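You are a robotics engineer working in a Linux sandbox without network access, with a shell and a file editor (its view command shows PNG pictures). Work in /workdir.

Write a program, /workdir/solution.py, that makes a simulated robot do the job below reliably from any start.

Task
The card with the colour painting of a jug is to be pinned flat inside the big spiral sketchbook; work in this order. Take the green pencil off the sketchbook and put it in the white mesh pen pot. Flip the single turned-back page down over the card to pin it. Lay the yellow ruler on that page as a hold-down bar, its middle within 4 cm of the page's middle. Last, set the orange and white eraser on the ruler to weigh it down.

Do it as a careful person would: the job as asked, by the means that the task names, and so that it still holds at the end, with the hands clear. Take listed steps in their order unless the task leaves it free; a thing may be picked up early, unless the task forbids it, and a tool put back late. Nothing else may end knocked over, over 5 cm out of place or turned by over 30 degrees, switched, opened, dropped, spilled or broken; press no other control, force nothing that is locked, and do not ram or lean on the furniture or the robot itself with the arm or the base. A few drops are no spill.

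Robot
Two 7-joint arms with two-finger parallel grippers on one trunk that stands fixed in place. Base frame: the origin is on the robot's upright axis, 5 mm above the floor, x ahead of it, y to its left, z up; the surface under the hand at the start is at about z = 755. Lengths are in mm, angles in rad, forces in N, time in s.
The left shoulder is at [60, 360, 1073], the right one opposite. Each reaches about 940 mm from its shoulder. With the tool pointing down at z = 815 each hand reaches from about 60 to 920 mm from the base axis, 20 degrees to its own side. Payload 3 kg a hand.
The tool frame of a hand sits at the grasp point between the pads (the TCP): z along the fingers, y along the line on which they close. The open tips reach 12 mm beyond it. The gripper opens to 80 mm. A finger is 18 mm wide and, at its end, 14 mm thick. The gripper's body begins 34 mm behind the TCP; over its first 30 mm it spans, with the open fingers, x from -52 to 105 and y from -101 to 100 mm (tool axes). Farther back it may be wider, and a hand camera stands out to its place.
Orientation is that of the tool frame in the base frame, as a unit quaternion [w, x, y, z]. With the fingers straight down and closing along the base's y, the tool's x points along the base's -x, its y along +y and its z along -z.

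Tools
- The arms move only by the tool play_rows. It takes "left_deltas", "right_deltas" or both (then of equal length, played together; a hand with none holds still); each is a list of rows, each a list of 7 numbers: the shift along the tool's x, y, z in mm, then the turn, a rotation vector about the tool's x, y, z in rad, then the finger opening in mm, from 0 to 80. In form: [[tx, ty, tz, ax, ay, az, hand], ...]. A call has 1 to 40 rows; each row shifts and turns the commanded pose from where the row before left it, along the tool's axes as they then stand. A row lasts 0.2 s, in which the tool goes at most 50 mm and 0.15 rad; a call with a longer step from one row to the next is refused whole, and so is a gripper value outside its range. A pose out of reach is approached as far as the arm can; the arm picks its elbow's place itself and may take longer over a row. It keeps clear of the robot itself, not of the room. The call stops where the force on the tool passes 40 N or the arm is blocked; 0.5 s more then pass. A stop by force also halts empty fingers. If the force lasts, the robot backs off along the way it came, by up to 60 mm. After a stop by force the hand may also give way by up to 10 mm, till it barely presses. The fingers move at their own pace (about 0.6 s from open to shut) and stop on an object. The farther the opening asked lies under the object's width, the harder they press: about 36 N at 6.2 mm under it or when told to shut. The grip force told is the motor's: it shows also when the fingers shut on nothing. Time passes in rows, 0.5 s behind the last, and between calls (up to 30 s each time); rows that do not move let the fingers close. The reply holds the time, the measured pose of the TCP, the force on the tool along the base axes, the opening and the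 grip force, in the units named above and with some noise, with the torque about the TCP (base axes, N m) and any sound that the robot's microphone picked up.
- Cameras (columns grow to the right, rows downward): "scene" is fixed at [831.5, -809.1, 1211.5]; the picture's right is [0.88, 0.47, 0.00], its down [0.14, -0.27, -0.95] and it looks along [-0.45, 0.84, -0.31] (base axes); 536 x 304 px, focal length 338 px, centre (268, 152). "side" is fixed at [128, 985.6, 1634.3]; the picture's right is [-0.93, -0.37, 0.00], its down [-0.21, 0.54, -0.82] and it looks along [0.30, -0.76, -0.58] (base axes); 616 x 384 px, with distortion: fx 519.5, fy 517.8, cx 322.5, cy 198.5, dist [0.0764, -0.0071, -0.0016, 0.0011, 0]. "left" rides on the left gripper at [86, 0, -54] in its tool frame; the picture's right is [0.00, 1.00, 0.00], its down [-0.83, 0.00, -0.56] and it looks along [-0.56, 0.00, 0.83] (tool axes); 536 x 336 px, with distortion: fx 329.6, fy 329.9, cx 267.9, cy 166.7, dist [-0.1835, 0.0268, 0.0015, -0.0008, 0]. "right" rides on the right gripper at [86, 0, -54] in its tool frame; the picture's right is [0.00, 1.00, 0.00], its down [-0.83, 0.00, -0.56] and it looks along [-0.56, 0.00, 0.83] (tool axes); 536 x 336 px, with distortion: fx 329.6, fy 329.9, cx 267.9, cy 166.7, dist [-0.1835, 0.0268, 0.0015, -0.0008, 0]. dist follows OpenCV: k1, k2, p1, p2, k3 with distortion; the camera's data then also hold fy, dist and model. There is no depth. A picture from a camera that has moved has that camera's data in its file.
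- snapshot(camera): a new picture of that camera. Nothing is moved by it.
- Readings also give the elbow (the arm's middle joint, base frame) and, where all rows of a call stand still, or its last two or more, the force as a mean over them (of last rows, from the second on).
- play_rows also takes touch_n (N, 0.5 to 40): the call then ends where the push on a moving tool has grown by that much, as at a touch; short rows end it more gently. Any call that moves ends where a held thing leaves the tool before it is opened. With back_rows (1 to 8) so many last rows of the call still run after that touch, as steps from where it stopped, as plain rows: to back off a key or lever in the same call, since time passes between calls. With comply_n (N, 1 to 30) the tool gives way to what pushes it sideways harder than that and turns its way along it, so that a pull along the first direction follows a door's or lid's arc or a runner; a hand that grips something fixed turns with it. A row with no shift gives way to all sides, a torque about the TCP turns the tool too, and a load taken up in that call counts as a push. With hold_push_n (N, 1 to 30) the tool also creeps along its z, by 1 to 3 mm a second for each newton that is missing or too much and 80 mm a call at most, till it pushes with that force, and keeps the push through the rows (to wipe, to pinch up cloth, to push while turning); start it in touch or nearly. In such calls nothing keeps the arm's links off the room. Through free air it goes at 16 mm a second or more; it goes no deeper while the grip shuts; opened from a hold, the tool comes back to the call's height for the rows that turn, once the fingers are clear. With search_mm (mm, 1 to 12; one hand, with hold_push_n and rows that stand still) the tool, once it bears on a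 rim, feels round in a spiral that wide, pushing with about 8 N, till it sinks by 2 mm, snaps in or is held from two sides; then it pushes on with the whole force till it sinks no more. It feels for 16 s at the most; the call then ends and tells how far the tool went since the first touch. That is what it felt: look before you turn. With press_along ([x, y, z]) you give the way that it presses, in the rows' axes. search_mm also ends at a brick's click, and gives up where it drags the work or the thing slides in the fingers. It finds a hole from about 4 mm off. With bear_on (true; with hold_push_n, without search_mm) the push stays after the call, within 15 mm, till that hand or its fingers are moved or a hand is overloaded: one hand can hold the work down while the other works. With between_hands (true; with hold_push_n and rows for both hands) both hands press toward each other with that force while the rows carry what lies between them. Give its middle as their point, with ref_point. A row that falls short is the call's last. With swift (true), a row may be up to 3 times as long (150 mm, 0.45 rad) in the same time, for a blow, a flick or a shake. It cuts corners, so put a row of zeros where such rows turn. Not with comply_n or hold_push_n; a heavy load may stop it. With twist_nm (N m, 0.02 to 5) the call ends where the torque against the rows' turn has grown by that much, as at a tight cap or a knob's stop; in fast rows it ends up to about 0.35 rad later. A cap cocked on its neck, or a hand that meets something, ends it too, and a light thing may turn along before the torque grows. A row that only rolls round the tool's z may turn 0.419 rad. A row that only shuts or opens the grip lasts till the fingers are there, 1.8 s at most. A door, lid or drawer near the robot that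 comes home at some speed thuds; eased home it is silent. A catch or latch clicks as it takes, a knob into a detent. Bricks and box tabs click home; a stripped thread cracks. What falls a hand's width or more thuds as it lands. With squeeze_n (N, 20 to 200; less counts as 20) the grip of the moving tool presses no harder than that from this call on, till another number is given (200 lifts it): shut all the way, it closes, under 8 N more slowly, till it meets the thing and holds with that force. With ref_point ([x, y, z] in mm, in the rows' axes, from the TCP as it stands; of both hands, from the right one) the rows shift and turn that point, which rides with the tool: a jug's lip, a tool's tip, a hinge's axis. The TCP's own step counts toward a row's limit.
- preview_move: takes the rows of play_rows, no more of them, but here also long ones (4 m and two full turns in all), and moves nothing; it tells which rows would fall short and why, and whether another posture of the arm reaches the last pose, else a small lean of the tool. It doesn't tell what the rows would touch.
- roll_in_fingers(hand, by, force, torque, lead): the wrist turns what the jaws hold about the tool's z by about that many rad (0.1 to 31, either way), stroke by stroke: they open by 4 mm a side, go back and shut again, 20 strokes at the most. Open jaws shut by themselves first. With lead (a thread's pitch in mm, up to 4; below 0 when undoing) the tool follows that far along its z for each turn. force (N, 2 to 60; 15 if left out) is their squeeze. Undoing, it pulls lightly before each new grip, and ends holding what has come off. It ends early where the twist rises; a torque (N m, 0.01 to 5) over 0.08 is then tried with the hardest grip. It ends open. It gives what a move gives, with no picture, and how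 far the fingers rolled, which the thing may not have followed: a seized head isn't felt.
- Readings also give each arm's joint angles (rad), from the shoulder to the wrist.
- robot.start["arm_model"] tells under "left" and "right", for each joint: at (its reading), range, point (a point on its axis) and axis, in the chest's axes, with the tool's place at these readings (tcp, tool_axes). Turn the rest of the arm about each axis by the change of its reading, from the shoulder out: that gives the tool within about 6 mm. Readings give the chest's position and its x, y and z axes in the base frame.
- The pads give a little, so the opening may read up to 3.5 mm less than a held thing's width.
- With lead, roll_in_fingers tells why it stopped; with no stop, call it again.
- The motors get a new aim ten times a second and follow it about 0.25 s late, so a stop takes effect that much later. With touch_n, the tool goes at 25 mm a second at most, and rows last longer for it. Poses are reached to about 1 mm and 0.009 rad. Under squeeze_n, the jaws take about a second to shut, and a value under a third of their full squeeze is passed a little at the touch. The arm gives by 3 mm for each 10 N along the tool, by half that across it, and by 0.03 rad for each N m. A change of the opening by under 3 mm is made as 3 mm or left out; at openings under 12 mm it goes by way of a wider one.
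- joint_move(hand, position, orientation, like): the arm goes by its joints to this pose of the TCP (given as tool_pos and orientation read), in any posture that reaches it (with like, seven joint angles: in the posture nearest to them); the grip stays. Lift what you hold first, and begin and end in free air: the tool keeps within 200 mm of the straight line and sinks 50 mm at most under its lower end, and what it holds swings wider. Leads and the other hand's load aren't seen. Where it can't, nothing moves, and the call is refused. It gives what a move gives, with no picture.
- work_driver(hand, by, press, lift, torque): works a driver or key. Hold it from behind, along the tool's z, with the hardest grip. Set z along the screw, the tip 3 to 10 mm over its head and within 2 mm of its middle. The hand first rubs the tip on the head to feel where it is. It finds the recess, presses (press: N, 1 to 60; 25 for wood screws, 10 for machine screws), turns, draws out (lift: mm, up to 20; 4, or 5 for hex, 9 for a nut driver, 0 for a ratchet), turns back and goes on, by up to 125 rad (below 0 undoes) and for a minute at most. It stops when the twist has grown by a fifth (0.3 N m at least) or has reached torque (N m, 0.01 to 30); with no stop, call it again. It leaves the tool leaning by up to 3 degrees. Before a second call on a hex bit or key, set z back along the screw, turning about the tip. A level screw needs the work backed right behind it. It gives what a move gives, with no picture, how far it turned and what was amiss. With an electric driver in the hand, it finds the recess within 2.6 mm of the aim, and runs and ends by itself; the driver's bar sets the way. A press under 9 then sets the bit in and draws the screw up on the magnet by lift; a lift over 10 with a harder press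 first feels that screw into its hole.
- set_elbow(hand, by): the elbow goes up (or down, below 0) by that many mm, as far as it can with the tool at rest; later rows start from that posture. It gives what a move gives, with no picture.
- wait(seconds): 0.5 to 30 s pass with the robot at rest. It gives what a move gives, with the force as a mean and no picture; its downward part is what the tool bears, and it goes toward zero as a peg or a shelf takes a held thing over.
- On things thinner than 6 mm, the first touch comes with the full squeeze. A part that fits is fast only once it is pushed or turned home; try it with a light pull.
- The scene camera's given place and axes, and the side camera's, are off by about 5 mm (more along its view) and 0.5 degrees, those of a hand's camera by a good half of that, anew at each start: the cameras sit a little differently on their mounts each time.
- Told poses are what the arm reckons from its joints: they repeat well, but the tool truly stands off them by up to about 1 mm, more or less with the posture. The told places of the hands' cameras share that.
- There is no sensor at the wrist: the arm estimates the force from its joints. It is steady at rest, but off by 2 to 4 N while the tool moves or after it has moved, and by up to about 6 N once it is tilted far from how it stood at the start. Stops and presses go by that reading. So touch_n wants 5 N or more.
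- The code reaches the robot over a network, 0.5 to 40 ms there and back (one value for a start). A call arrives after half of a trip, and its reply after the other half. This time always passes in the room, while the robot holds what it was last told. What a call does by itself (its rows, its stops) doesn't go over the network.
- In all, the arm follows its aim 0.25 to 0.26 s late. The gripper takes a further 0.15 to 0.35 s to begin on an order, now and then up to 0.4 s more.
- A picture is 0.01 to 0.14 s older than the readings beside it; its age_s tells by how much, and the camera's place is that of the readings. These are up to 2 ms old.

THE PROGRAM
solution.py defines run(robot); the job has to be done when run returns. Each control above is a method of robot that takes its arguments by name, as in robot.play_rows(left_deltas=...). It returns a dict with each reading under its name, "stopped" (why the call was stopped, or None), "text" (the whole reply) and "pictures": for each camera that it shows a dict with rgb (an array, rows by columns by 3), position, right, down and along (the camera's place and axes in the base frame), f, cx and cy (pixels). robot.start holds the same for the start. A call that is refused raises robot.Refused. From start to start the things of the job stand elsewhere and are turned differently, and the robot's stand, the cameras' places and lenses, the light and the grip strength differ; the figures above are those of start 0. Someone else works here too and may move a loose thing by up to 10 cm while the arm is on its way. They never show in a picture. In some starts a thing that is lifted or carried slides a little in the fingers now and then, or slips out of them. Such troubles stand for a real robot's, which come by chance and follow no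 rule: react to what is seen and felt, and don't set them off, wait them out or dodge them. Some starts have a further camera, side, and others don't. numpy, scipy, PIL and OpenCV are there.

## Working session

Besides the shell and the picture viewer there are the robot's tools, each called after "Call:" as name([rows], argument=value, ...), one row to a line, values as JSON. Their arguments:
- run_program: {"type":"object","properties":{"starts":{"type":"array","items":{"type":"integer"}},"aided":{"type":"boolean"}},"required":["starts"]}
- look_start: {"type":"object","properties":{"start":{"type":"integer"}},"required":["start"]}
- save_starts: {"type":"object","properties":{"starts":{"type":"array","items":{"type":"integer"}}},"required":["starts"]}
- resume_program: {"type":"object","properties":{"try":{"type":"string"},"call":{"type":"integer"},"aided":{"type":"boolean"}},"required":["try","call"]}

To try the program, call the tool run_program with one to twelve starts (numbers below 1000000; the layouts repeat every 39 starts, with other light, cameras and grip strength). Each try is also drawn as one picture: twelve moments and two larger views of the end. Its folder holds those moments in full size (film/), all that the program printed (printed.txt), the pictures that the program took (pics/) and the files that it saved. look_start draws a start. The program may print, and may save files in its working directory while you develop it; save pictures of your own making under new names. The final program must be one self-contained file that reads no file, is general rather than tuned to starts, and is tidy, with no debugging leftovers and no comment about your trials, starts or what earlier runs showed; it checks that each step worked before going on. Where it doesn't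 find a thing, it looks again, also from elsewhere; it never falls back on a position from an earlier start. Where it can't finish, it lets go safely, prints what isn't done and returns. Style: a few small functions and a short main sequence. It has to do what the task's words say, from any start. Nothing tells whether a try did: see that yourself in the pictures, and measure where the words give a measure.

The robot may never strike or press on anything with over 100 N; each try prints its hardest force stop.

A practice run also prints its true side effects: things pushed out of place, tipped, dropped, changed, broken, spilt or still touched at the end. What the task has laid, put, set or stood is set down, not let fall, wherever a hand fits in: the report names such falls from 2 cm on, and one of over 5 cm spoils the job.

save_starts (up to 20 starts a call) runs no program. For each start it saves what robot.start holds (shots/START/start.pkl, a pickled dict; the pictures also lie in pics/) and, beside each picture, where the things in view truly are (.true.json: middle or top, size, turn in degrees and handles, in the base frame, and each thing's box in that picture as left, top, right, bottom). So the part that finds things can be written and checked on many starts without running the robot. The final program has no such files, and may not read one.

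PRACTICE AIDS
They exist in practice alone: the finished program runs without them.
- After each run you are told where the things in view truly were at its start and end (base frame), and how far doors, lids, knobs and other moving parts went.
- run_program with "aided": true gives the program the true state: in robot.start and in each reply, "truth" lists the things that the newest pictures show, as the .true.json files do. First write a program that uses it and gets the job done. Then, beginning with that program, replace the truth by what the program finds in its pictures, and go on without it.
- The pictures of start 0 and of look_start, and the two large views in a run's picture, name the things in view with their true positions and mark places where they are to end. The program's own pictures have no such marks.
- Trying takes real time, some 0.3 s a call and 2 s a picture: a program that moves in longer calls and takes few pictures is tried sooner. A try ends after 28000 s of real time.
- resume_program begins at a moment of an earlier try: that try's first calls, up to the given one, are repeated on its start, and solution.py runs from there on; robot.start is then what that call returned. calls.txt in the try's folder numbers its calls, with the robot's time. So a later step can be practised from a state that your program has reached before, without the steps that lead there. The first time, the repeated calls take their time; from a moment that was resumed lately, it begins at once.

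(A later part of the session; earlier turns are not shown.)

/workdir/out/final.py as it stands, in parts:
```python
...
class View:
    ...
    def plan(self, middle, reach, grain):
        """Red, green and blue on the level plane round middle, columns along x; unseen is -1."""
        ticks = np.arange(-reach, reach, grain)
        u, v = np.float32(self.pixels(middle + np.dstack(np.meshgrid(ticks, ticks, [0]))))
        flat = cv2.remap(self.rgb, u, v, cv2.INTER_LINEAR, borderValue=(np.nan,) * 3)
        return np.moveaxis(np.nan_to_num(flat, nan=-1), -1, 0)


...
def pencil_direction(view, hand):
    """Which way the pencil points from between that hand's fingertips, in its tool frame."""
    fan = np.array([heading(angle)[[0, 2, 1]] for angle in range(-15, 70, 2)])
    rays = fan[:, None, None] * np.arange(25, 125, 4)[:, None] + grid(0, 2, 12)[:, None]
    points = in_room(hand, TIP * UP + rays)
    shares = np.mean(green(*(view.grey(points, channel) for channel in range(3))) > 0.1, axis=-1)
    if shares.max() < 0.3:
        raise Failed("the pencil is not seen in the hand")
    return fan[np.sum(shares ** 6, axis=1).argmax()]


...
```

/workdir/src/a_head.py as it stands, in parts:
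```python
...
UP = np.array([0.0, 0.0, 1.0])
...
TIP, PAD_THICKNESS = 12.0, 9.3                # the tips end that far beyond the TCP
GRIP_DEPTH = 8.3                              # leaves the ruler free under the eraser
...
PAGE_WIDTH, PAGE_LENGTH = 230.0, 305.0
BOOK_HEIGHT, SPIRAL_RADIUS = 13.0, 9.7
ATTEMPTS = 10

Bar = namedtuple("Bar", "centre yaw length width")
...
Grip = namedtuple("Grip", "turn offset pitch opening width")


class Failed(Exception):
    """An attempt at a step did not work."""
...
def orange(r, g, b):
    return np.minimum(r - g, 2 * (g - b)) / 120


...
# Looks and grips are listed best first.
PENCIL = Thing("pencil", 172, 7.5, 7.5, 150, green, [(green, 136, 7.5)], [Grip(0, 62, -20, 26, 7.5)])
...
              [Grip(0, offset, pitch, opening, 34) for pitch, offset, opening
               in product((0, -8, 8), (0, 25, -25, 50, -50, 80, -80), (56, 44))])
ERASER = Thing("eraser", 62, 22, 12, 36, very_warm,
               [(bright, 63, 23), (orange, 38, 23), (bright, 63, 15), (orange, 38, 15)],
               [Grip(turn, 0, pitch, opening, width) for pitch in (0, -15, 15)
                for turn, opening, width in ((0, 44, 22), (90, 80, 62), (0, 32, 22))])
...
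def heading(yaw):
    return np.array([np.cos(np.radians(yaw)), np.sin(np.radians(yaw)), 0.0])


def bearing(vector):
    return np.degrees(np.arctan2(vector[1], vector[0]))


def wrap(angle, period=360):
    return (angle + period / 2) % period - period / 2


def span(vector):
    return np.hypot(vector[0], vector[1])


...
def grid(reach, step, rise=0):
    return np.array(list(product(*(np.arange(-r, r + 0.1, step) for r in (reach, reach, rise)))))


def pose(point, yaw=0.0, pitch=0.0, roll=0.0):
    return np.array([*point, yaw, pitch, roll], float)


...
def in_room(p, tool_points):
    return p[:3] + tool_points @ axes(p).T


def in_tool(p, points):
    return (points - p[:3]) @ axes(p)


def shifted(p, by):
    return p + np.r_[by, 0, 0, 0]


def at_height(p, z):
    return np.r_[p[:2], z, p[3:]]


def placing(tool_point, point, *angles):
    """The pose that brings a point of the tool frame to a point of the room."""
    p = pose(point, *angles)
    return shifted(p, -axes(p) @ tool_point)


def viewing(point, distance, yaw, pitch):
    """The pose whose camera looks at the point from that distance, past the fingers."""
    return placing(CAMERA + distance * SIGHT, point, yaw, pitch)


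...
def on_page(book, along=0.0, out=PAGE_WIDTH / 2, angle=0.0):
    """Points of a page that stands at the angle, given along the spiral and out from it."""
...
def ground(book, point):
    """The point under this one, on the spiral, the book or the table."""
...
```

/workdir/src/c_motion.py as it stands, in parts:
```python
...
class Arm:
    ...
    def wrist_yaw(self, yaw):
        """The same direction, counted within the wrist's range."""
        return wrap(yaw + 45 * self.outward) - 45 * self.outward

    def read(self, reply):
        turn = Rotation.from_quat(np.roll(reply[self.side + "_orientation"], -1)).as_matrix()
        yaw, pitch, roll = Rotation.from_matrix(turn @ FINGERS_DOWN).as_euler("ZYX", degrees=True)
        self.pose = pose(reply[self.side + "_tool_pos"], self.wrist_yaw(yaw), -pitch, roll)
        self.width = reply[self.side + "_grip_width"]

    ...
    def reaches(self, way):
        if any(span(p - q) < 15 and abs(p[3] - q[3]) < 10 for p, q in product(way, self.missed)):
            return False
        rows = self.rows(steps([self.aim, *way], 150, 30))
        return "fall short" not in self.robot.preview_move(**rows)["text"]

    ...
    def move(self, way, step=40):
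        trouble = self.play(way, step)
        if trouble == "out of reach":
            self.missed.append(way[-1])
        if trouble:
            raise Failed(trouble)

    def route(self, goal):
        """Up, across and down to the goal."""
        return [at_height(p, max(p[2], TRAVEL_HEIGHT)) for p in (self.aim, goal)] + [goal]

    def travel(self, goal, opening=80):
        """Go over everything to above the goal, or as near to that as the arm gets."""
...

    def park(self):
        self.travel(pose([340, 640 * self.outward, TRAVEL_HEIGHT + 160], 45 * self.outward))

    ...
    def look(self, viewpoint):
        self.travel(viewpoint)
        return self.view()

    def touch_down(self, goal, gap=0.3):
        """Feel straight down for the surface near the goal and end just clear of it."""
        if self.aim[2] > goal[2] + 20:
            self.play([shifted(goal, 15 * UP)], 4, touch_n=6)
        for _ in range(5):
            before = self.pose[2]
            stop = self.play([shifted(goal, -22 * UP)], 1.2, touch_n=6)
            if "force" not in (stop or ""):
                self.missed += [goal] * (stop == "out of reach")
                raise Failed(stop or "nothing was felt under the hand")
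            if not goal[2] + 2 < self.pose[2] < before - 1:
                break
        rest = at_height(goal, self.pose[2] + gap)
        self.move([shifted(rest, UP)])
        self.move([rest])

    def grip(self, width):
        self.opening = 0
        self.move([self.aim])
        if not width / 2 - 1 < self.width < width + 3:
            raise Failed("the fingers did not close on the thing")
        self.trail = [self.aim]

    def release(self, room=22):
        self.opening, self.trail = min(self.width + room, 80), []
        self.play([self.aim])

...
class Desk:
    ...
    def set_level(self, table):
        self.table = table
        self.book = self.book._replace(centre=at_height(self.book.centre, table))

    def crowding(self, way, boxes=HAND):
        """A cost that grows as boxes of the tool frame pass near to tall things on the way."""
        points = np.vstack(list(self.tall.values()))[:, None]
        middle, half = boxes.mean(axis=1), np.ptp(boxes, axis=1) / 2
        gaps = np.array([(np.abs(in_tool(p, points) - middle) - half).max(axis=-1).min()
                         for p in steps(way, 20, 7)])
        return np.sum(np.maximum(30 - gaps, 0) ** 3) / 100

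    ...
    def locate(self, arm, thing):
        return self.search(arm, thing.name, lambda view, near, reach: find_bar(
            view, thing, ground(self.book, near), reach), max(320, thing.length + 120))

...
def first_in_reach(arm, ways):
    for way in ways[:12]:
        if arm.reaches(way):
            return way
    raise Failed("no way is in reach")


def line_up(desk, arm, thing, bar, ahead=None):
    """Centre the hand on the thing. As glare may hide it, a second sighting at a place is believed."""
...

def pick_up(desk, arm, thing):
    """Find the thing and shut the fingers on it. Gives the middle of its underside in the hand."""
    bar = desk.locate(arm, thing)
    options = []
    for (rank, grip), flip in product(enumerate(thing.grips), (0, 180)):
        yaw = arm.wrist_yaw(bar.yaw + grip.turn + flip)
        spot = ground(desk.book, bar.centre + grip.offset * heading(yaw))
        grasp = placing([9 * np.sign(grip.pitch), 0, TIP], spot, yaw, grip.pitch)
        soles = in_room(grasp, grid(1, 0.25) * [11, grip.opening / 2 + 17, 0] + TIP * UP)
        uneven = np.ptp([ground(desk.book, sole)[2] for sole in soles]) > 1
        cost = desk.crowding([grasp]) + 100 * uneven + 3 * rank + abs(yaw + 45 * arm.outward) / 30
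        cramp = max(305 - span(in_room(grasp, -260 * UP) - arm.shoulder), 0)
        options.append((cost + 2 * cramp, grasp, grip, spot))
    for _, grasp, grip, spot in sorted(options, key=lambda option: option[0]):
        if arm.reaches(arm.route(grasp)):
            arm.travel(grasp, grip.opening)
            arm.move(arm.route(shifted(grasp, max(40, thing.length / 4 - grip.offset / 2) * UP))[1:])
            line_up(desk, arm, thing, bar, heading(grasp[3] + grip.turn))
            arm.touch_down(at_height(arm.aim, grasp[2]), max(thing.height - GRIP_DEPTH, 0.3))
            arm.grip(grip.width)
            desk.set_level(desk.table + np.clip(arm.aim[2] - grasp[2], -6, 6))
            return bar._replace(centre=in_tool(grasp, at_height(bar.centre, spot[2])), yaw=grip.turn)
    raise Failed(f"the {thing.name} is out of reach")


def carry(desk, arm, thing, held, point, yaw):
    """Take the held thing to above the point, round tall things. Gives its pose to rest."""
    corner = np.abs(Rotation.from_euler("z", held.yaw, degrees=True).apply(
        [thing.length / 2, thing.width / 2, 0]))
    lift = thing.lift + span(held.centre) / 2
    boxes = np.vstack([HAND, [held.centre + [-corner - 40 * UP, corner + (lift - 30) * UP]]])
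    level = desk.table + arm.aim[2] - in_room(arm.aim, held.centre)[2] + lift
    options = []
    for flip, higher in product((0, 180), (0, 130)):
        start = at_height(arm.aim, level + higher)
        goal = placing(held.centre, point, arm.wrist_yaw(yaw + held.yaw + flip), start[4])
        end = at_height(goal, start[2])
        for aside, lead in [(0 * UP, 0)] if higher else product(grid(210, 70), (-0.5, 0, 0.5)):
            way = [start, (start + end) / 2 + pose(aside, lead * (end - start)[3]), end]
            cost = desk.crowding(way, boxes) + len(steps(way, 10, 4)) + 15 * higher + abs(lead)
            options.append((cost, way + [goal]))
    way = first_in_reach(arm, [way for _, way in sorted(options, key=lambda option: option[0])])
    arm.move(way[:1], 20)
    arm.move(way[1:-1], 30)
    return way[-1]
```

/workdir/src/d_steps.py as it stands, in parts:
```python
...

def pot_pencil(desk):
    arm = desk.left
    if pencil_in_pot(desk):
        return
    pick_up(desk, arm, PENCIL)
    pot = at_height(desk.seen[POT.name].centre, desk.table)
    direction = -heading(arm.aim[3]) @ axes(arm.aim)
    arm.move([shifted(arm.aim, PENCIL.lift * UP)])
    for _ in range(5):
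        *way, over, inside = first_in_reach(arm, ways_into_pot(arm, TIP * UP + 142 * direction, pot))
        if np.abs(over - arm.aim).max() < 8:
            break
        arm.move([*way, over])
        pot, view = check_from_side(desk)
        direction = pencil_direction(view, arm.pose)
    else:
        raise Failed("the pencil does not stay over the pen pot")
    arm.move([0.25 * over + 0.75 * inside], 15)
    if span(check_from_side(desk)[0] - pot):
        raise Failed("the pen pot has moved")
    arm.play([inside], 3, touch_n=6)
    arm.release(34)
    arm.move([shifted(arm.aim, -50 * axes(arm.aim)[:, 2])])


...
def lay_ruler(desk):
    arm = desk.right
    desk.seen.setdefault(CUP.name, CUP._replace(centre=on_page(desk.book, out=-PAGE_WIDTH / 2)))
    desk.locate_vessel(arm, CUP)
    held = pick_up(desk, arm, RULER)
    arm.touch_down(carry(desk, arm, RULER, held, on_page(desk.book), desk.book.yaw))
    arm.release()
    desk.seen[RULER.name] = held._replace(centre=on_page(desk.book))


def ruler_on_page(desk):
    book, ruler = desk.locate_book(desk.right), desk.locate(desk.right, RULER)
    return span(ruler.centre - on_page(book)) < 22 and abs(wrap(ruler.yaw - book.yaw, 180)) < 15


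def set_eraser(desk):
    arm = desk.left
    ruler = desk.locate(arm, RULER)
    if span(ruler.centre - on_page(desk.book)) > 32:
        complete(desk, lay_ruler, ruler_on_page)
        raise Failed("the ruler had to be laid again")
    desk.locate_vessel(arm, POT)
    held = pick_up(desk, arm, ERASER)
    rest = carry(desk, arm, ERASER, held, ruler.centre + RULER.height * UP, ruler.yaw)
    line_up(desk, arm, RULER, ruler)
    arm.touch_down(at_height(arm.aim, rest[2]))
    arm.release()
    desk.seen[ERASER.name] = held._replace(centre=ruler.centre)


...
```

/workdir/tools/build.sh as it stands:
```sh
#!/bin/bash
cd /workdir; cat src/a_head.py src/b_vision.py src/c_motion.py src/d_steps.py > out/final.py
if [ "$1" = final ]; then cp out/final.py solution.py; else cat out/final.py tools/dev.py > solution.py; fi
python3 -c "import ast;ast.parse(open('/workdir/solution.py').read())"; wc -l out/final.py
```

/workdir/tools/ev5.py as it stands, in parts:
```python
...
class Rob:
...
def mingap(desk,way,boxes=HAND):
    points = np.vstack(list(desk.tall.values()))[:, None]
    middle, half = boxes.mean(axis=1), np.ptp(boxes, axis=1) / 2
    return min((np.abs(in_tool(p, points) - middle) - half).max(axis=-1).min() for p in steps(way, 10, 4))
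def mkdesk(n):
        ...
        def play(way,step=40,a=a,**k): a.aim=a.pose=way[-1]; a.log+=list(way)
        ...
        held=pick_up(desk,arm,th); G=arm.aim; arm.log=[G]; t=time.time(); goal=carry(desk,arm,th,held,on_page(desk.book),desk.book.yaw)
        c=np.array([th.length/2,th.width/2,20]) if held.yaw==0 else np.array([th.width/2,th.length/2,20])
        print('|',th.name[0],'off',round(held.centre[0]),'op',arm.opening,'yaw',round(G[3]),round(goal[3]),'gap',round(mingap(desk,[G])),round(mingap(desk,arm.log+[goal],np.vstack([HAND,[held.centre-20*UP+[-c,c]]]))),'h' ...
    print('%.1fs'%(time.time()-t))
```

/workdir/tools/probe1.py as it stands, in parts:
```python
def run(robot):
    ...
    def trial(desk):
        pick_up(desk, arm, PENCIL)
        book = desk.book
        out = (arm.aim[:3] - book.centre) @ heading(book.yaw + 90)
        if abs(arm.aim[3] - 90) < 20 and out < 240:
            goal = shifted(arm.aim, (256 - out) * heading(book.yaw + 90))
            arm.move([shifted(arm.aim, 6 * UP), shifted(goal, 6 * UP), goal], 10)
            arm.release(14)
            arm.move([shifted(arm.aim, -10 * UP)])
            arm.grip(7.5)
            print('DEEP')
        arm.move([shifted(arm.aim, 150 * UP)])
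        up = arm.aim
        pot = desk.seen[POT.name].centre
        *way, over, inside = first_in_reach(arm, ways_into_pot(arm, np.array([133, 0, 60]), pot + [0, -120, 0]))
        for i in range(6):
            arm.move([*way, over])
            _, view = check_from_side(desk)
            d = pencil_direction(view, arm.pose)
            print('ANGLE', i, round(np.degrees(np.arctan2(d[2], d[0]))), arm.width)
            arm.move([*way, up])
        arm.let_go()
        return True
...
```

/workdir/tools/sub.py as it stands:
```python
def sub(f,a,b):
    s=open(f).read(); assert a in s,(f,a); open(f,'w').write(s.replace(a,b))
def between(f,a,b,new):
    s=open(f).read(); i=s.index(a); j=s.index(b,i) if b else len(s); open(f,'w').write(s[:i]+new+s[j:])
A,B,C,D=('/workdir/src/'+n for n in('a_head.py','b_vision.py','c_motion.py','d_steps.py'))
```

```bash
cd /workdir && cp -r src /tmp/src_014 && PYTHONPATH=tools python3 - <<'EOF'
from sub import *
sub(A,'ATTEMPTS = 10','BLOCKED = 300                                 # the cost from which a pose counts as touching\nATTEMPTS = 14')
sub(A,'''Grip = namedtuple("Grip", "turn offset pitch opening width")
''','''Grip = namedtuple("Grip", "turn offset pitch opening width")
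Grasp = namedtuple("Grasp", "cost pose grip centre")      # centre: of the underside, in the hand
''')
between(A,'PENCIL = Thing','RULER = Thing','''PENCIL = Thing("pencil", 172, 7.5, 7.5, 36, green, [(green, 136, 7.5)],
               [Grip(0, offset, pitch, 24, 7.5) for pitch, offset
                in product((0, 18, -18, -32), (0, 35, -35, 68, -68))])
END_GRIP = Grip(0, 50, -20, 24, 7.5)          # to stand the pencil in the pot
''')
between(C,'def pick_up(','def carry(','''def strain(desk, arm, way):
    """A cost for passing near tall things, with the wrist turned far or close to the shoulder."""
    cramp = max(305 - span(in_room(way[0], -260 * UP) - arm.shoulder), 0)
    return desk.crowding(way) + 2 * cramp + abs(way[0][3] + 45 * arm.outward) / 30


def plan_grasp(desk, arm, bar, grip, yaw):
    spot = ground(desk.book, bar.centre + grip.offset * heading(yaw))
    hand = placing([9 * np.sign(grip.pitch), 0, TIP], spot, arm.wrist_yaw(yaw), grip.pitch)
    soles = in_room(hand, grid(1, 0.25) * [11, grip.opening / 2 + 17, 0] + TIP * UP)
    uneven = np.ptp([ground(desk.book, sole)[2] for sole in soles]) > 1
    cost = strain(desk, arm, [hand]) + BLOCKED * uneven
    return Grasp(cost, hand, grip, in_tool(hand, at_height(bar.centre, spot[2])))


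def grasps(desk, arm, thing, bar):
    """The grasps for which there is room, best first."""
    options = [(rank, plan_grasp(desk, arm, bar, grip, bar.yaw + grip.turn + flip))
               for (rank, grip), flip in product(enumerate(thing.grips), (0, 180))]
    options.sort(key=lambda option: 3 * option[0] + option[1].cost)
    return [grasp for _, grasp in options if grasp.cost < BLOCKED]


def take(desk, arm, thing, bar, grasp):
    """Go down round the thing till the fingers feel what it lies on, and shut them."""
    grip = grasp.grip
    arm.hover(grasp.pose, max(40, thing.length / 4 - grip.offset / 2), grip.opening)
    line_up(desk, arm, thing, bar, heading(grasp.pose[3] + grip.turn))
    felt = arm.touch_down(at_height(arm.aim, grasp.pose[2]), max(thing.height - GRIP_DEPTH, 0.3))
    arm.grip(grip.width)
    if abs(felt) < 8:
        desk.set_level(desk.table + felt)


def drag(desk, arm, top, by):
    """Draw a thing along with the shut fingertips pressed lightly on its top."""
    ways = [[pose(point, arm.wrist_yaw(bearing(by) + turn)) for point in (top, top + by)]
            for turn in range(0, 360, 45)]
    ways = sorted((way for way in ways if desk.crowding(way[:1]) < BLOCKED),
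                  key=lambda way: strain(desk, arm, way))
    *_, press, _ = first_in_reach(arm, [arm.route(start) + [end] for start, end in ways])
    arm.hover(press, 40, 0)
    arm.touch_down(press, -1)
    arm.play([shifted(arm.aim, by)], 3, hold_push_n=5)
    arm.aim = arm.pose


def pick_up(desk, arm, thing):
    """Find the thing and take it, or draw it into the open if the fingers have no room."""
    bar = desk.locate(arm, thing)
    options = grasps(desk, arm, thing, bar)
    for grasp in options:
        if arm.reaches(arm.route(grasp.pose)):
            take(desk, arm, thing, bar, grasp)
            return grasp
    if not options:
        level = ground(desk.book, bar.centre)[2]
        shifts = [by for by in (50 * heading(bar.yaw + turn) for turn in (90, -90, 0, 180))
                  if all(ground(desk.book, p)[2] <= level for p in bar.centre + np.linspace(0, by))]
        drag(desk, arm, bar.centre + thing.height * UP, max(
            shifts, key=lambda by: len(grasps(desk, arm, thing, bar._replace(centre=bar.centre + by)))))
    raise Failed(f"the {thing.name} could not be taken where it lay")


''')
sub(C,'def carry(desk, arm, thing, held, point, yaw):','def carry(desk, arm, thing, grasp, point, yaw):')
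s=open(C).read(); i=s.index('def carry('); s=s[:i]+s[i:].replace('held.yaw','grasp.grip.turn').replace('held.centre','grasp.centre')
s+='''def transfer(desk, arm, thing, point, yaw):
    """Pick the thing up and set it down with its middle on the point."""
    rest = carry(desk, arm, thing, pick_up(desk, arm, thing), point, yaw)
    desk.seen[thing.name] = Bar(point, yaw, thing.length, thing.width)
    arm.touch_down(rest)
    arm.release()


'''
open(C,'w').write(s)
sub(C,'''    def park(self):''','''    def hover(self, goal, height, opening):
        self.travel(goal, opening)
        self.move(self.route(shifted(goal, height * UP))[1:])

    def park(self):''')
sub(C,'''"""Feel straight down for the surface near the goal and end just clear of it."""''','''"""Feel down for the surface and end just clear of it. Gives its height over the goal."""''')
sub(C,'''        self.move([rest])
''','''        self.move([rest])
        return rest[2] - gap - goal[2]
''')
sub(D,'''def pot_pencil(desk):''','''def take_pencil_by_end(desk, arm):
    """Draw the pencil's end out over the book's edge, where the fingers get right round it."""
    pencil, outward = desk.locate(arm, PENCIL), desk.book.yaw + 90
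    if abs(wrap(pencil.yaw - outward, 180)) > 35 or pencil.centre[2] != on_page(desk.book)[2]:
        transfer(desk, arm, PENCIL, on_page(desk.book, -95), outward)
        pencil = desk.locate(arm, PENCIL)
    grasp = plan_grasp(desk, arm, pencil, END_GRIP, outward + wrap(pencil.yaw - outward, 180))
    take(desk, arm, PENCIL, pencil, grasp)
    level = arm.aim[2] + 3
    ends = [pose(on_page(desk.book, along, PAGE_WIDTH + 25), outward, END_GRIP.pitch)
            for along in (-95, -135, 135)]
    ways = [[at_height(arm.aim, level), at_height(end, level), at_height(end, level - 3)] for end in ends]
    arm.move(first_in_reach(arm, sorted(ways, key=desk.crowding)), 12)
    arm.release(14)
    arm.touch_down(at_height(arm.aim, desk.table + 15), 3)
    arm.grip(PENCIL.width)


def pot_pencil(desk):''')
sub(D,'''    pick_up(desk, arm, PENCIL)
''','''    take_pencil_by_end(desk, arm)
''')
sub(D,'PENCIL.lift * UP','150 * UP')
sub(D,'TIP * UP + 142 * direction','142 * direction')
sub(B,'in_room(hand, TIP * UP + rays)','in_room(hand, rays)')
sub(B,"from between that hand's fingertips","from between that hand's fingers")
between(D,'    held = pick_up(desk, arm, RULER)','\n\ndef ruler_on_page','''    transfer(desk, arm, RULER, on_page(desk.book), desk.book.yaw)
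''')
sub(D,'''    held = pick_up(desk, arm, ERASER)
    rest = carry(desk, arm, ERASER, held,''','''    grasp = pick_up(desk, arm, ERASER)
    rest = carry(desk, arm, ERASER, grasp,''')
sub(D,'held._replace(centre=ruler.centre)','ruler')
EOF
tools/build.sh; sed -n 1,22p tools/ev5.py
```

```text
863 out/final.py
exec(open('/workdir/tools/ev4.py').read().split("if __name__")[0])
sys.path.insert(0,'/workdir/tools'); from common import truth,start
class Rob:
    def __init__(s,n): s.start=start(n)
def mingap(desk,way,boxes=HAND):
    points = np.vstack(list(desk.tall.values()))[:, None]
    middle, half = boxes.mean(axis=1), np.ptp(boxes, axis=1) / 2
    return min((np.abs(in_tool(p, points) - middle) - half).max(axis=-1).min() for p in steps(way, 10, 4))
def mkdesk(n):
    T=truth(n); d={'truth':T}; desk=Desk(Rob(n)); b=tb(d); desk.book=Book(b[:3],*b[3:]); desk.table=b[2]
    pot=at_height(np.array(T['pen pot']['centre']),b[2]); desk.keep_clear('pot',pot,40,98)
    cup=at_height(on_page(desk.book,104,-164),b[2]); desk.cup=cup
    h=ways_into_pot(desk.left,np.array([128,0,56.]),pot)[0][1][3]; desk.keep_clear('pencil',pot+98*UP+52*heading(h),18,46)
    for a in desk.arms:
        a.log=[]
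        def play(way,step=40,a=a,**k): a.aim=a.pose=way[-1]; a.log+=list(way)
        a.play=play; a.reaches=lambda w:True; a.view=lambda:None; a.grip=lambda w:None
        a.touch_down=lambda g,gap=0,a=a:a.play([g])
    desk.locate=lambda arm,th:tbar(d,th)
    return desk,d
sidestep=lambda *a:np.zeros(3)
if __name__=='__main__':
```

```bash
cd /workdir && PYTHONPATH=tools python3 - <<'EOF'
from sub import *
sub(D,'pencil.centre[2] != on_page(desk.book)[2]','ground(desk.book, pencil.centre)[2] == desk.table')
sub(D,'''def set_eraser(desk):''','''def lay_flat(desk, arm, eraser):
    """Tip an eraser that stands on its edge over, so that its printed face is up again."""
    top = eraser.centre + ERASER.width * UP

    def ink(yaw):
        sleeve = orange(*arm.look(viewing(top, 340, arm.wrist_yaw(yaw), 5)).plan(top, 45, 1))
        return cv2.morphologyEx(sleeve.clip(0.2), cv2.MORPH_BLACKHAT, np.ones((7, 7))).clip(0.08).sum()

    drag(desk, arm, top, 24 * heading(max(eraser.yaw + 90, eraser.yaw - 90, key=ink)))


def set_eraser(desk):''')
sub(D,'''    grasp = pick_up(desk, arm, ERASER)
''','''    if desk.locate(arm, ERASER).width < 19:
        lay_flat(desk, arm, desk.seen[ERASER.name])
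    grasp = pick_up(desk, arm, ERASER)
''')
sub(C,'width / 2 - 1 < self.width','0.75 * width - 2 < self.width')
sub('/workdir/tools/dev.py',"'nudge'","'drag','lay_flat','take_pencil_by_end'")
EOF
tools/build.sh; cat > tools/ev7.py <<'EOF'
exec(open('/workdir/tools/ev5.py').read().split("\nif __name__")[0])
out=[]
for n in range(39):
    desk,d=mkdesk(n); del desk.tall['pencil']; arm=desk.left
    arm.touch_down=lambda g,gap=0,a=arm:(a.play([g]),0)[1]; arm.release=lambda *a:None
    take_pencil_by_end(desk,arm)
    e=arm.log[-1]; out.append((n,round((e[:3]-desk.book.centre)@heading(desk.book.yaw)),round(mingap(desk,arm.log[-6:]))))
print(out)
EOF
python3 tools/ev7.py
```

```text
876 out/final.py
[(0, -95, 135), (1, -95, 86), (2, -95, 182), (3, -95, 74), (4, -95, 204), (5, -95, 128), (6, -95, 160), (7, -95, 82), (8, -95, 77), (9, -95, 110), (10, -95, 174), (11, -95, 121), (12, -95, 153), (13, -95, 134), (14, -135, 35), (15, -95, 113), (16, -95, 148), (17, -135, 27), (18, -95, 108), (19, -135, 10), (20, -95, 74), (21, -95, 176), (22, -135, 35), (23, -95, 28), (24, -95, 107), (25, -95, 181), (26, -95, 90), (27, -135, -7), (28, -95, 153), (29, -95, 153), (30, -95, 135), (31, -95, 38), (32, -95, 105), (33, -95, 99), (34, -95, 146), (35, -95, 116), (36, -95, 113), (37, 135, 52), (38, -95, 172)]
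```

Call:
resume_program(try="010_start3", call=158)

```text
start 3: the program ran to its end; ended at 628 s after 279 calls; force stops 0; side effects: eraser tipped; picture: runs/015_start3/film.png
truly, at the start (base frame, mm): pencil middle [498.0, 136.0, 776.0], turned 93.0 degrees; pen pot middle [694.0, 376.0, 809.0], turned 26.0 degrees; top sketchbook page middle [590.0, -89.0, 822.0], turned to 151.7 degrees (shut 0.0, open 178.0); ruler middle [485.0, -496.0, 761.0], turned 50.0 degrees; spiral sketchbook middle [579.0, 125.0, 770.0], turned 93.0 degrees; eraser middle [530.0, 488.0, 766.0], turned 123.0 degrees; rinse cup middle [698.0, -144.0, 798.0], turned 93.0 degrees; wash brush middle [773.0, -255.0, 763.0], turned -172.0 degrees; round paint brush middle [782.0, -225.0, 763.0], turned 175.0 degrees; used black paint pan middle [814.0, -168.0, 775.0], turned -87.0 degrees
truly, at the end (base frame, mm): pencil middle [704.0, 365.0, 835.0], turned 136.0 degrees; pen pot middle [694.0, 376.0, 809.0], turned 26.0 degrees; top sketchbook page middle [578.0, 125.0, 774.0], turned to 0.4 degrees (shut 0.0, open 178.0); ruler middle [582.0, 128.0, 775.0], turned 3.0 degrees; spiral sketchbook middle [578.0, 120.0, 770.0], turned 93.0 degrees; eraser middle [581.0, 133.0, 788.0], turned -177.0 degrees
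truly, parts that move: top sketchbook page turns from 0 (shut) to 178 (open) degrees: 151.7 at the start, 0.4 to 151.7 on the way, 0.4 at the end
```

```bash
cd /workdir && cat src/a_head.py src/b_vision.py
```

```text
"""Pin the jug card in the sketchbook: pencil into the pot, page down, ruler on it, eraser on top.

Lengths are in mm and angles in degrees. A pose is [x, y, z, yaw, pitch, roll]: with all angles
zero the fingers point down, pitch swings them ahead and roll swings them to the left.
"""
from collections import namedtuple
from itertools import product

import cv2
import numpy as np
from scipy.ndimage import map_coordinates
from scipy.optimize import minimize
from scipy.spatial.transform import Rotation

UP = np.array([0.0, 0.0, 1.0])
FINGERS_DOWN = np.diag([-1.0, 1.0, -1.0])
TIP, PAD_THICKNESS = 12.0, 9.3                # the tips end that far beyond the TCP
GRIP_DEPTH = 8.3                              # leaves the ruler free under the eraser
CAMERA, SIGHT = np.array([86.0, 0.0, -54.0]), np.array([-0.5, 0.0, 0.866])
HAND = np.array([[[-33, -103, -150], [33, 103, -34]],     # boxes in the tool frame: body,
                 [[-52, -22, -100], [110, 22, -34]],      # camera with its mount,
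                 [[-48, -48, -290], [48, 48, -100]]])     # wrist
TABLE_ABOUT = 755.0                           # only for the first looks; the height is measured
TRAVEL_HEIGHT = TABLE_ABOUT + 230
LOOKOUTS = [(410, 380), (470, 0), (720, 360), (720, 0), (410, 660), (470, -250)]   # ahead, outward
PAGE_WIDTH, PAGE_LENGTH = 230.0, 305.0
BOOK_HEIGHT, SPIRAL_RADIUS = 13.0, 9.7
BLOCKED = 300                                 # the cost from which a pose counts as touching
ATTEMPTS = 14

Bar = namedtuple("Bar", "centre yaw length width")
Book = namedtuple("Book", "centre yaw angle")             # on the table under the spiral's middle
Vessel = namedtuple("Vessel", "name radius foot_radius height centre")
Thing = namedtuple("Thing", "name length width height lift tinge looks grips")
Grip = namedtuple("Grip", "turn offset pitch opening width")
Grasp = namedtuple("Grasp", "cost pose grip centre")      # centre: of the underside, in the hand


class Failed(Exception):
    """An attempt at a step did not work."""


# ---------------------------------------------------------------- the things

def green(r, g, b):
    return (g - np.maximum(r, b)) / (g + 20) * 2.5


def yellow(r, g, b):
    return (g - b - np.abs(r - g)) / 140


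def orange(r, g, b):
    return np.minimum(r - g, 2 * (g - b)) / 120


def warm(r, g, b):
    return (r - b) / 160


def very_warm(r, g, b):
    return np.float32(r - b > 80)


def bright(r, g, b):
    return r / 255


# A thing is carried at its lift, where its ends clear the book even if it tilts in the fingers.
# A look is a colour with the length and width of the patch that the thing shows in it.
# Looks and grips are listed best first.
PENCIL = Thing("pencil", 172, 7.5, 7.5, 36, green, [(green, 136, 7.5)],
               [Grip(0, offset, pitch, 24, 7.5) for pitch, offset
                in product((0, 18, -18, -32), (0, 35, -35, 68, -68))])
END_GRIP = Grip(0, 50, -20, 24, 7.5)          # to stand the pencil in the pot
RULER = Thing("ruler", 312, 34, 3, 58, warm, [(bright, 312, 34), (yellow, 312, 34)],
              [Grip(0, offset, pitch, opening, 34) for pitch, offset, opening
               in product((0, -8, 8), (0, 25, -25, 50, -50, 80, -80), (56, 44))])
ERASER = Thing("eraser", 62, 22, 12, 36, very_warm,
               [(bright, 63, 23), (orange, 38, 23), (bright, 63, 15), (orange, 38, 15)],
               [Grip(turn, 0, pitch, opening, width) for pitch in (0, -15, 15)
                for turn, opening, width in ((0, 44, 22), (90, 80, 62), (0, 32, 22))])
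POT = Vessel("pen pot", 40, 39, 98, None)
CUP = Vessel("rinse cup", 35, 27, 75, None)


# ---------------------------------------------------------------- geometry

def heading(yaw):
    return np.array([np.cos(np.radians(yaw)), np.sin(np.radians(yaw)), 0.0])


def bearing(vector):
    return np.degrees(np.arctan2(vector[1], vector[0]))


def wrap(angle, period=360):
    return (angle + period / 2) % period - period / 2


def span(vector):
    return np.hypot(vector[0], vector[1])


def ring(radius, count=24):
    return np.array([radius * heading(360 * i / count) for i in range(count)])


def grid(reach, step, rise=0):
    return np.array(list(product(*(np.arange(-r, r + 0.1, step) for r in (reach, reach, rise)))))


def pose(point, yaw=0.0, pitch=0.0, roll=0.0):
    return np.array([*point, yaw, pitch, roll], float)


def axes(p):
    return Rotation.from_euler("ZYX", [p[3], -p[4], p[5]], degrees=True).as_matrix() @ FINGERS_DOWN


def in_room(p, tool_points):
    return p[:3] + tool_points @ axes(p).T


def in_tool(p, points):
    return (points - p[:3]) @ axes(p)


def shifted(p, by):
    return p + np.r_[by, 0, 0, 0]


def at_height(p, z):
    return np.r_[p[:2], z, p[3:]]


def placing(tool_point, point, *angles):
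    """The pose that brings a point of the tool frame to a point of the room."""
    p = pose(point, *angles)
    return shifted(p, -axes(p) @ tool_point)


def viewing(point, distance, yaw, pitch):
    """The pose whose camera looks at the point from that distance, past the fingers."""
    return placing(CAMERA + distance * SIGHT, point, yaw, pitch)


def steps(way, step, turn):
    """Poses along the way, at most step and turn apart."""
    out = [way[0]]
    for a, b in zip(way, way[1:]):
        n = int(max(np.linalg.norm((b - a)[:3]) / step, np.abs(b - a)[3:].sum() / turn)) + 1
        out.extend(np.linspace(a, b, n + 1)[1:])
    return out


def on_page(book, along=0.0, out=PAGE_WIDTH / 2, angle=0.0):
    """Points of a page that stands at the angle, given along the spiral and out from it."""
    c, s, _ = heading(angle)
    side = heading(book.yaw + 90)
    root = book.centre + SPIRAL_RADIUS * UP + (BOOK_HEIGHT - SPIRAL_RADIUS) * (c * UP - s * side)
    return (root + np.multiply.outer(along, heading(book.yaw))
            + np.multiply.outer(out, c * side + s * UP))


def ground(book, point):
    """The point under this one, on the spiral, the book or the table."""
    along, out = ((point - book.centre) @ heading(book.yaw + turn) for turn in (0, 90))
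    over_book = abs(along) < PAGE_LENGTH / 2 and -SPIRAL_RADIUS < out < PAGE_WIDTH
    height = BOOK_HEIGHT if out > SPIRAL_RADIUS else 2 * SPIRAL_RADIUS
    return at_height(point, book.centre[2] + over_book * height)


# ---------------------------------------------------------------- seeing

class View:
    """A hand camera's picture, read by points of the room. What is not seen reads as NaN."""

    def __init__(self, picture, eye):
        self.data, self.eye, self.rgb = picture, eye, picture["rgb"].astype(np.float32)

    def pixels(self, points):
        d = self.data
        x, y, z = np.moveaxis((points - self.eye) @ np.c_[d["right"], d["down"], d["along"]], -1, 0)
        z = np.maximum(z, np.hypot(x, y) / 1.6 + 1e-6)
        x, y = x / z, y / z
        k1, k2, p1, p2, k3 = d.get("dist", np.zeros(5))
        r = x * x + y * y
        u = x * k + 2 * p1 * x * y + p2 * (r + 2 * x * x)
        v = y * k + 2 * p2 * x * y + p1 * (r + 2 * y * y)
        return d["cx"] + d["f"] * u, d["cy"] + d.get("fy", d["f"]) * v

    def hide(self, corners):
        hull = cv2.convexHull(np.int32(np.c_[self.pixels(corners)]))
        cv2.fillConvexPoly(self.rgb, hull, (np.nan,) * 3)

    def grey(self, points, channel=1):
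        u, v = self.pixels(points)
        return map_coordinates(self.rgb[..., channel], [v, u], order=1, cval=np.nan)

    def plan(self, middle, reach, grain):
        """Red, green and blue on the level plane round middle, columns along x; unseen is -1."""
        ticks = np.arange(-reach, reach, grain)
        u, v = np.float32(self.pixels(middle + np.dstack(np.meshgrid(ticks, ticks, [0]))))
        flat = cv2.remap(self.rgb, u, v, cv2.INTER_LINEAR, borderValue=(np.nan,) * 3)
        return np.moveaxis(np.nan_to_num(flat, nan=-1), -1, 0)


def patches(view, colour, middle, reach, tinge=bright):
    """Oblong patches with the tinge on a level plane, at every threshold of the colour.

    Gives each as a bar, and whether all of its outline is in sight.
    """
    grain = np.clip(reach / 300, 0.7, 1.4)
    channels = view.plan(middle, reach, grain)
    strength, tinges = cv2.GaussianBlur(colour(*channels), (0, 0), 0.8 / grain), tinge(*channels)
    brush = cv2.getStructuringElement(cv2.MORPH_ELLIPSE, (int(3.9 / grain) | 1,) * 2)
    unseen = cv2.dilate(np.uint8(channels[0] < 0), brush, iterations=2)
    for level in np.arange(0.06, 1, 0.07):
        mask = cv2.morphologyEx(np.uint8(strength > level), cv2.MORPH_OPEN, brush)
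        for outline in cv2.findContours(mask, cv2.RETR_LIST, cv2.CHAIN_APPROX_SIMPLE)[0]:
            centre, (a, b), angle = cv2.minAreaRect(outline)
            if max(a, b) * grain < 25 or -cv2.contourArea(outline, True) <= 0.6 * a * b:
                continue
            inside = cv2.drawContours(0 * mask, [outline], 0, 1, -1)
            if cv2.mean(tinges, inside)[0] > 0.12:
                yield (Bar(middle + np.r_[np.array(centre) * grain - reach, 0], angle + 90 * (b > a),
                           max(a, b) * grain, min(a, b) * grain), not (inside & unseen).any())


def typical(bars):
    """The median of the largest group of bars that lie at one place."""
    group = max(([b for b in bars if span(b.centre - a.centre) < 8] for a in bars), key=len)
    yaw = group[0].yaw
    group = [b._replace(yaw=yaw + wrap(b.yaw - yaw, 180)) for b in group]
    return Bar(*(np.median(values, axis=0) for values in zip(*group)))


def find_bar(view, thing, near, reach):
    """The thing, seen whole and lying on the level of near, by the middle of its underside."""
    rise = thing.height / 2 * UP
    for colour, length, width in thing.looks:
        bars = [bar._replace(centre=bar.centre - rise)
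                for bar, whole in patches(view, colour, near + rise, reach, thing.tinge)
                if whole and abs(bar.length - length) < 6 + 0.05 * length
                and abs(bar.width - width) < 3 + 0.12 * width]
        if bars:
            return typical(bars)
    return None


def sidestep(view, thing, before, ahead=None):
    """The small shift across its length from where a thing was seen to where a part of it is now.

    With ahead, the end that points that way must be in its place too.
    """
    across, middle = heading(before.yaw + 90), before.centre + thing.height / 2 * UP
    for colour, length, width in thing.looks:
        bars = [bar for bar, _ in patches(view, colour, middle, thing.length / 2 + 40)
                if bar.length > length / 6 and abs(bar.width - width) < 3 + 0.25 * width
                and abs(wrap(bar.yaw - before.yaw, 180)) < 10
                and abs((bar.centre - middle) @ across) < 8
                and (ahead is None or abs((bar.centre - middle) @ ahead + (bar.length - length) / 2) < 18)]
        if bars:
            return (min(bars, key=lambda bar: abs(bar.width - width)).centre - middle) @ across * across
    return None


def pencil_direction(view, hand):
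    """Which way the pencil points from between that hand's fingers, in its tool frame."""
    fan = np.array([heading(angle)[[0, 2, 1]] for angle in range(-15, 70, 2)])
    rays = fan[:, None, None] * np.arange(25, 125, 4)[:, None] + grid(0, 2, 12)[:, None]
    points = in_room(hand, rays)
    shares = np.mean(green(*(view.grey(points, channel) for channel in range(3))) > 0.1, axis=-1)
    if shares.max() < 0.3:
        raise Failed("the pencil is not seen in the hand")
    return fan[np.sum(shares ** 6, axis=1).argmax()]


def edge_match(view, points, darkward, gap, enough):
    """Mean drop in brightness across an outline, from 0 to 1; what is not seen counts a little."""
    drops = view.grey(points - gap * darkward) - view.grey(points + gap * darkward)
    return np.nan_to_num(np.tanh(np.maximum(drops, 0) / enough), nan=0.3).mean(axis=-1)


def fit_outline(view, outline, guesses, shifts, freedom, gaps, enough):
    """Try each guess at each shift, then refine the best. Gives its values and their match.

    outline(values) gives points and the way to their darker side; values[:3] is its place.
    """
    tries = []
    for guess in guesses:
        points, darkward = outline(guess)
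        match = edge_match(view, points + shifts[:, None], darkward, gaps[0], enough)
        tries.append((match.max(), *(guess[:3] + shifts[match.argmax()]), *guess[3:]))
    values, free = np.array(max(tries)[1:]), np.diag(freedom)[np.nonzero(freedom)]
    for gap in gaps:
        simplex = np.eye(len(free) + 1, len(free), -1) * gap / 2
        values = values + minimize(
            lambda change: -edge_match(view, *outline(values + change @ free), gap, 255),
            simplex[0], method="Nelder-Mead",
            options={"initial_simplex": simplex, "xatol": 0.1, "fatol": 1e-3}).x @ free
    return values, edge_match(view, *outline(values), gaps[0], enough)


def book_outline(values):
    book = Book(values[:3], *values[3:])
    share = np.linspace(0.08, 0.94, 9)
    along, out, end = (share - 0.5) * PAGE_LENGTH, share * PAGE_WIDTH, PAGE_LENGTH / 2
    edges = [(along, PAGE_WIDTH, 0, 1), (end, out, 1, 0), (-end, out, -1, 0)]
    sides = [(*edge, 0) for edge in edges]
    sides += [(*edge, book.angle) for edge in edges] if book.angle else [(along, 0, 0, -1, 0)]
    points = np.vstack([on_page(book, a, o, angle) for a, o, _, _, angle in sides])
    beyond = np.vstack([on_page(book, a + da, o + do, angle) for a, o, da, do, angle in sides])
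    return points, beyond - points


def find_book(view, near, reach):
    """The sketchbook, with its page turned back or down, by the edges of the white paper."""
    fits = [fit_outline(view, book_outline,
                        [np.r_[near, rest] for rest in product(range(-24, 25, 6), angles)],
                        grid(min(reach, 320), 16), [1, 1, 1, 0.3, 0.5 * any(angles)],
                        (16, 8, 4, 2), 50) for angles in ([135, 150, 165], [0])]
    values, match = fits[0] if fits[0][1] > fits[1][1] - 0.1 else fits[1]
    return Book(values[:3], *values[3:]) if match > 0.75 else None


def find_vessel(view, vessel, near, reach):
    """A light, round vessel that stands on the level of near, by its rim and its foot."""
    def outline(foot):
        rim = foot + vessel.height * UP
        return (np.vstack([rim + ring(vessel.radius), rim + ring(vessel.radius - 3.5, 12),
                           foot + ring(vessel.foot_radius, 12)]),
                np.vstack([ring(1), -ring(1, 12), ring(1, 12)]))

    shifts = grid(reach, 3)
    shifts = np.vstack([[0, 0, 0], shifts[view.grey(near + shifts) > 50]])
    foot, match = fit_outline(view, outline, [near], shifts, [1, 1, 0], (2.5, 1.2), 20)
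    return vessel._replace(centre=foot) if match > 0.58 else None


def find_mount_error(view, hand, opening):
    """How far a hand's camera sits off its told place, from its dark pads before white paper."""
    edge = [((9, y, TIP), (0, 0, -1)) for y in (1.5, 3.5, 5.5, 7.5)]
    edge += [((9, PAD_THICKNESS, z), (0, -1, 0)) for z in (0, 3, 6, 9)]
    points, darkward = (np.array(column, float) for column in zip(*edge))
    points[:, 1] += opening / 2
    points, darkward = (np.vstack([a, a * [1, -1, 1]]) @ axes(hand).T for a in (points, darkward))
    seen, match = fit_outline(view, lambda at: (at + points, darkward), [hand[:3]],
                              grid(15, 1.5, 15), [1, 1, 1], (1.2, 0.6, 0.3), 45)
    return -in_tool(hand, seen) if match > 0.8 else None
```

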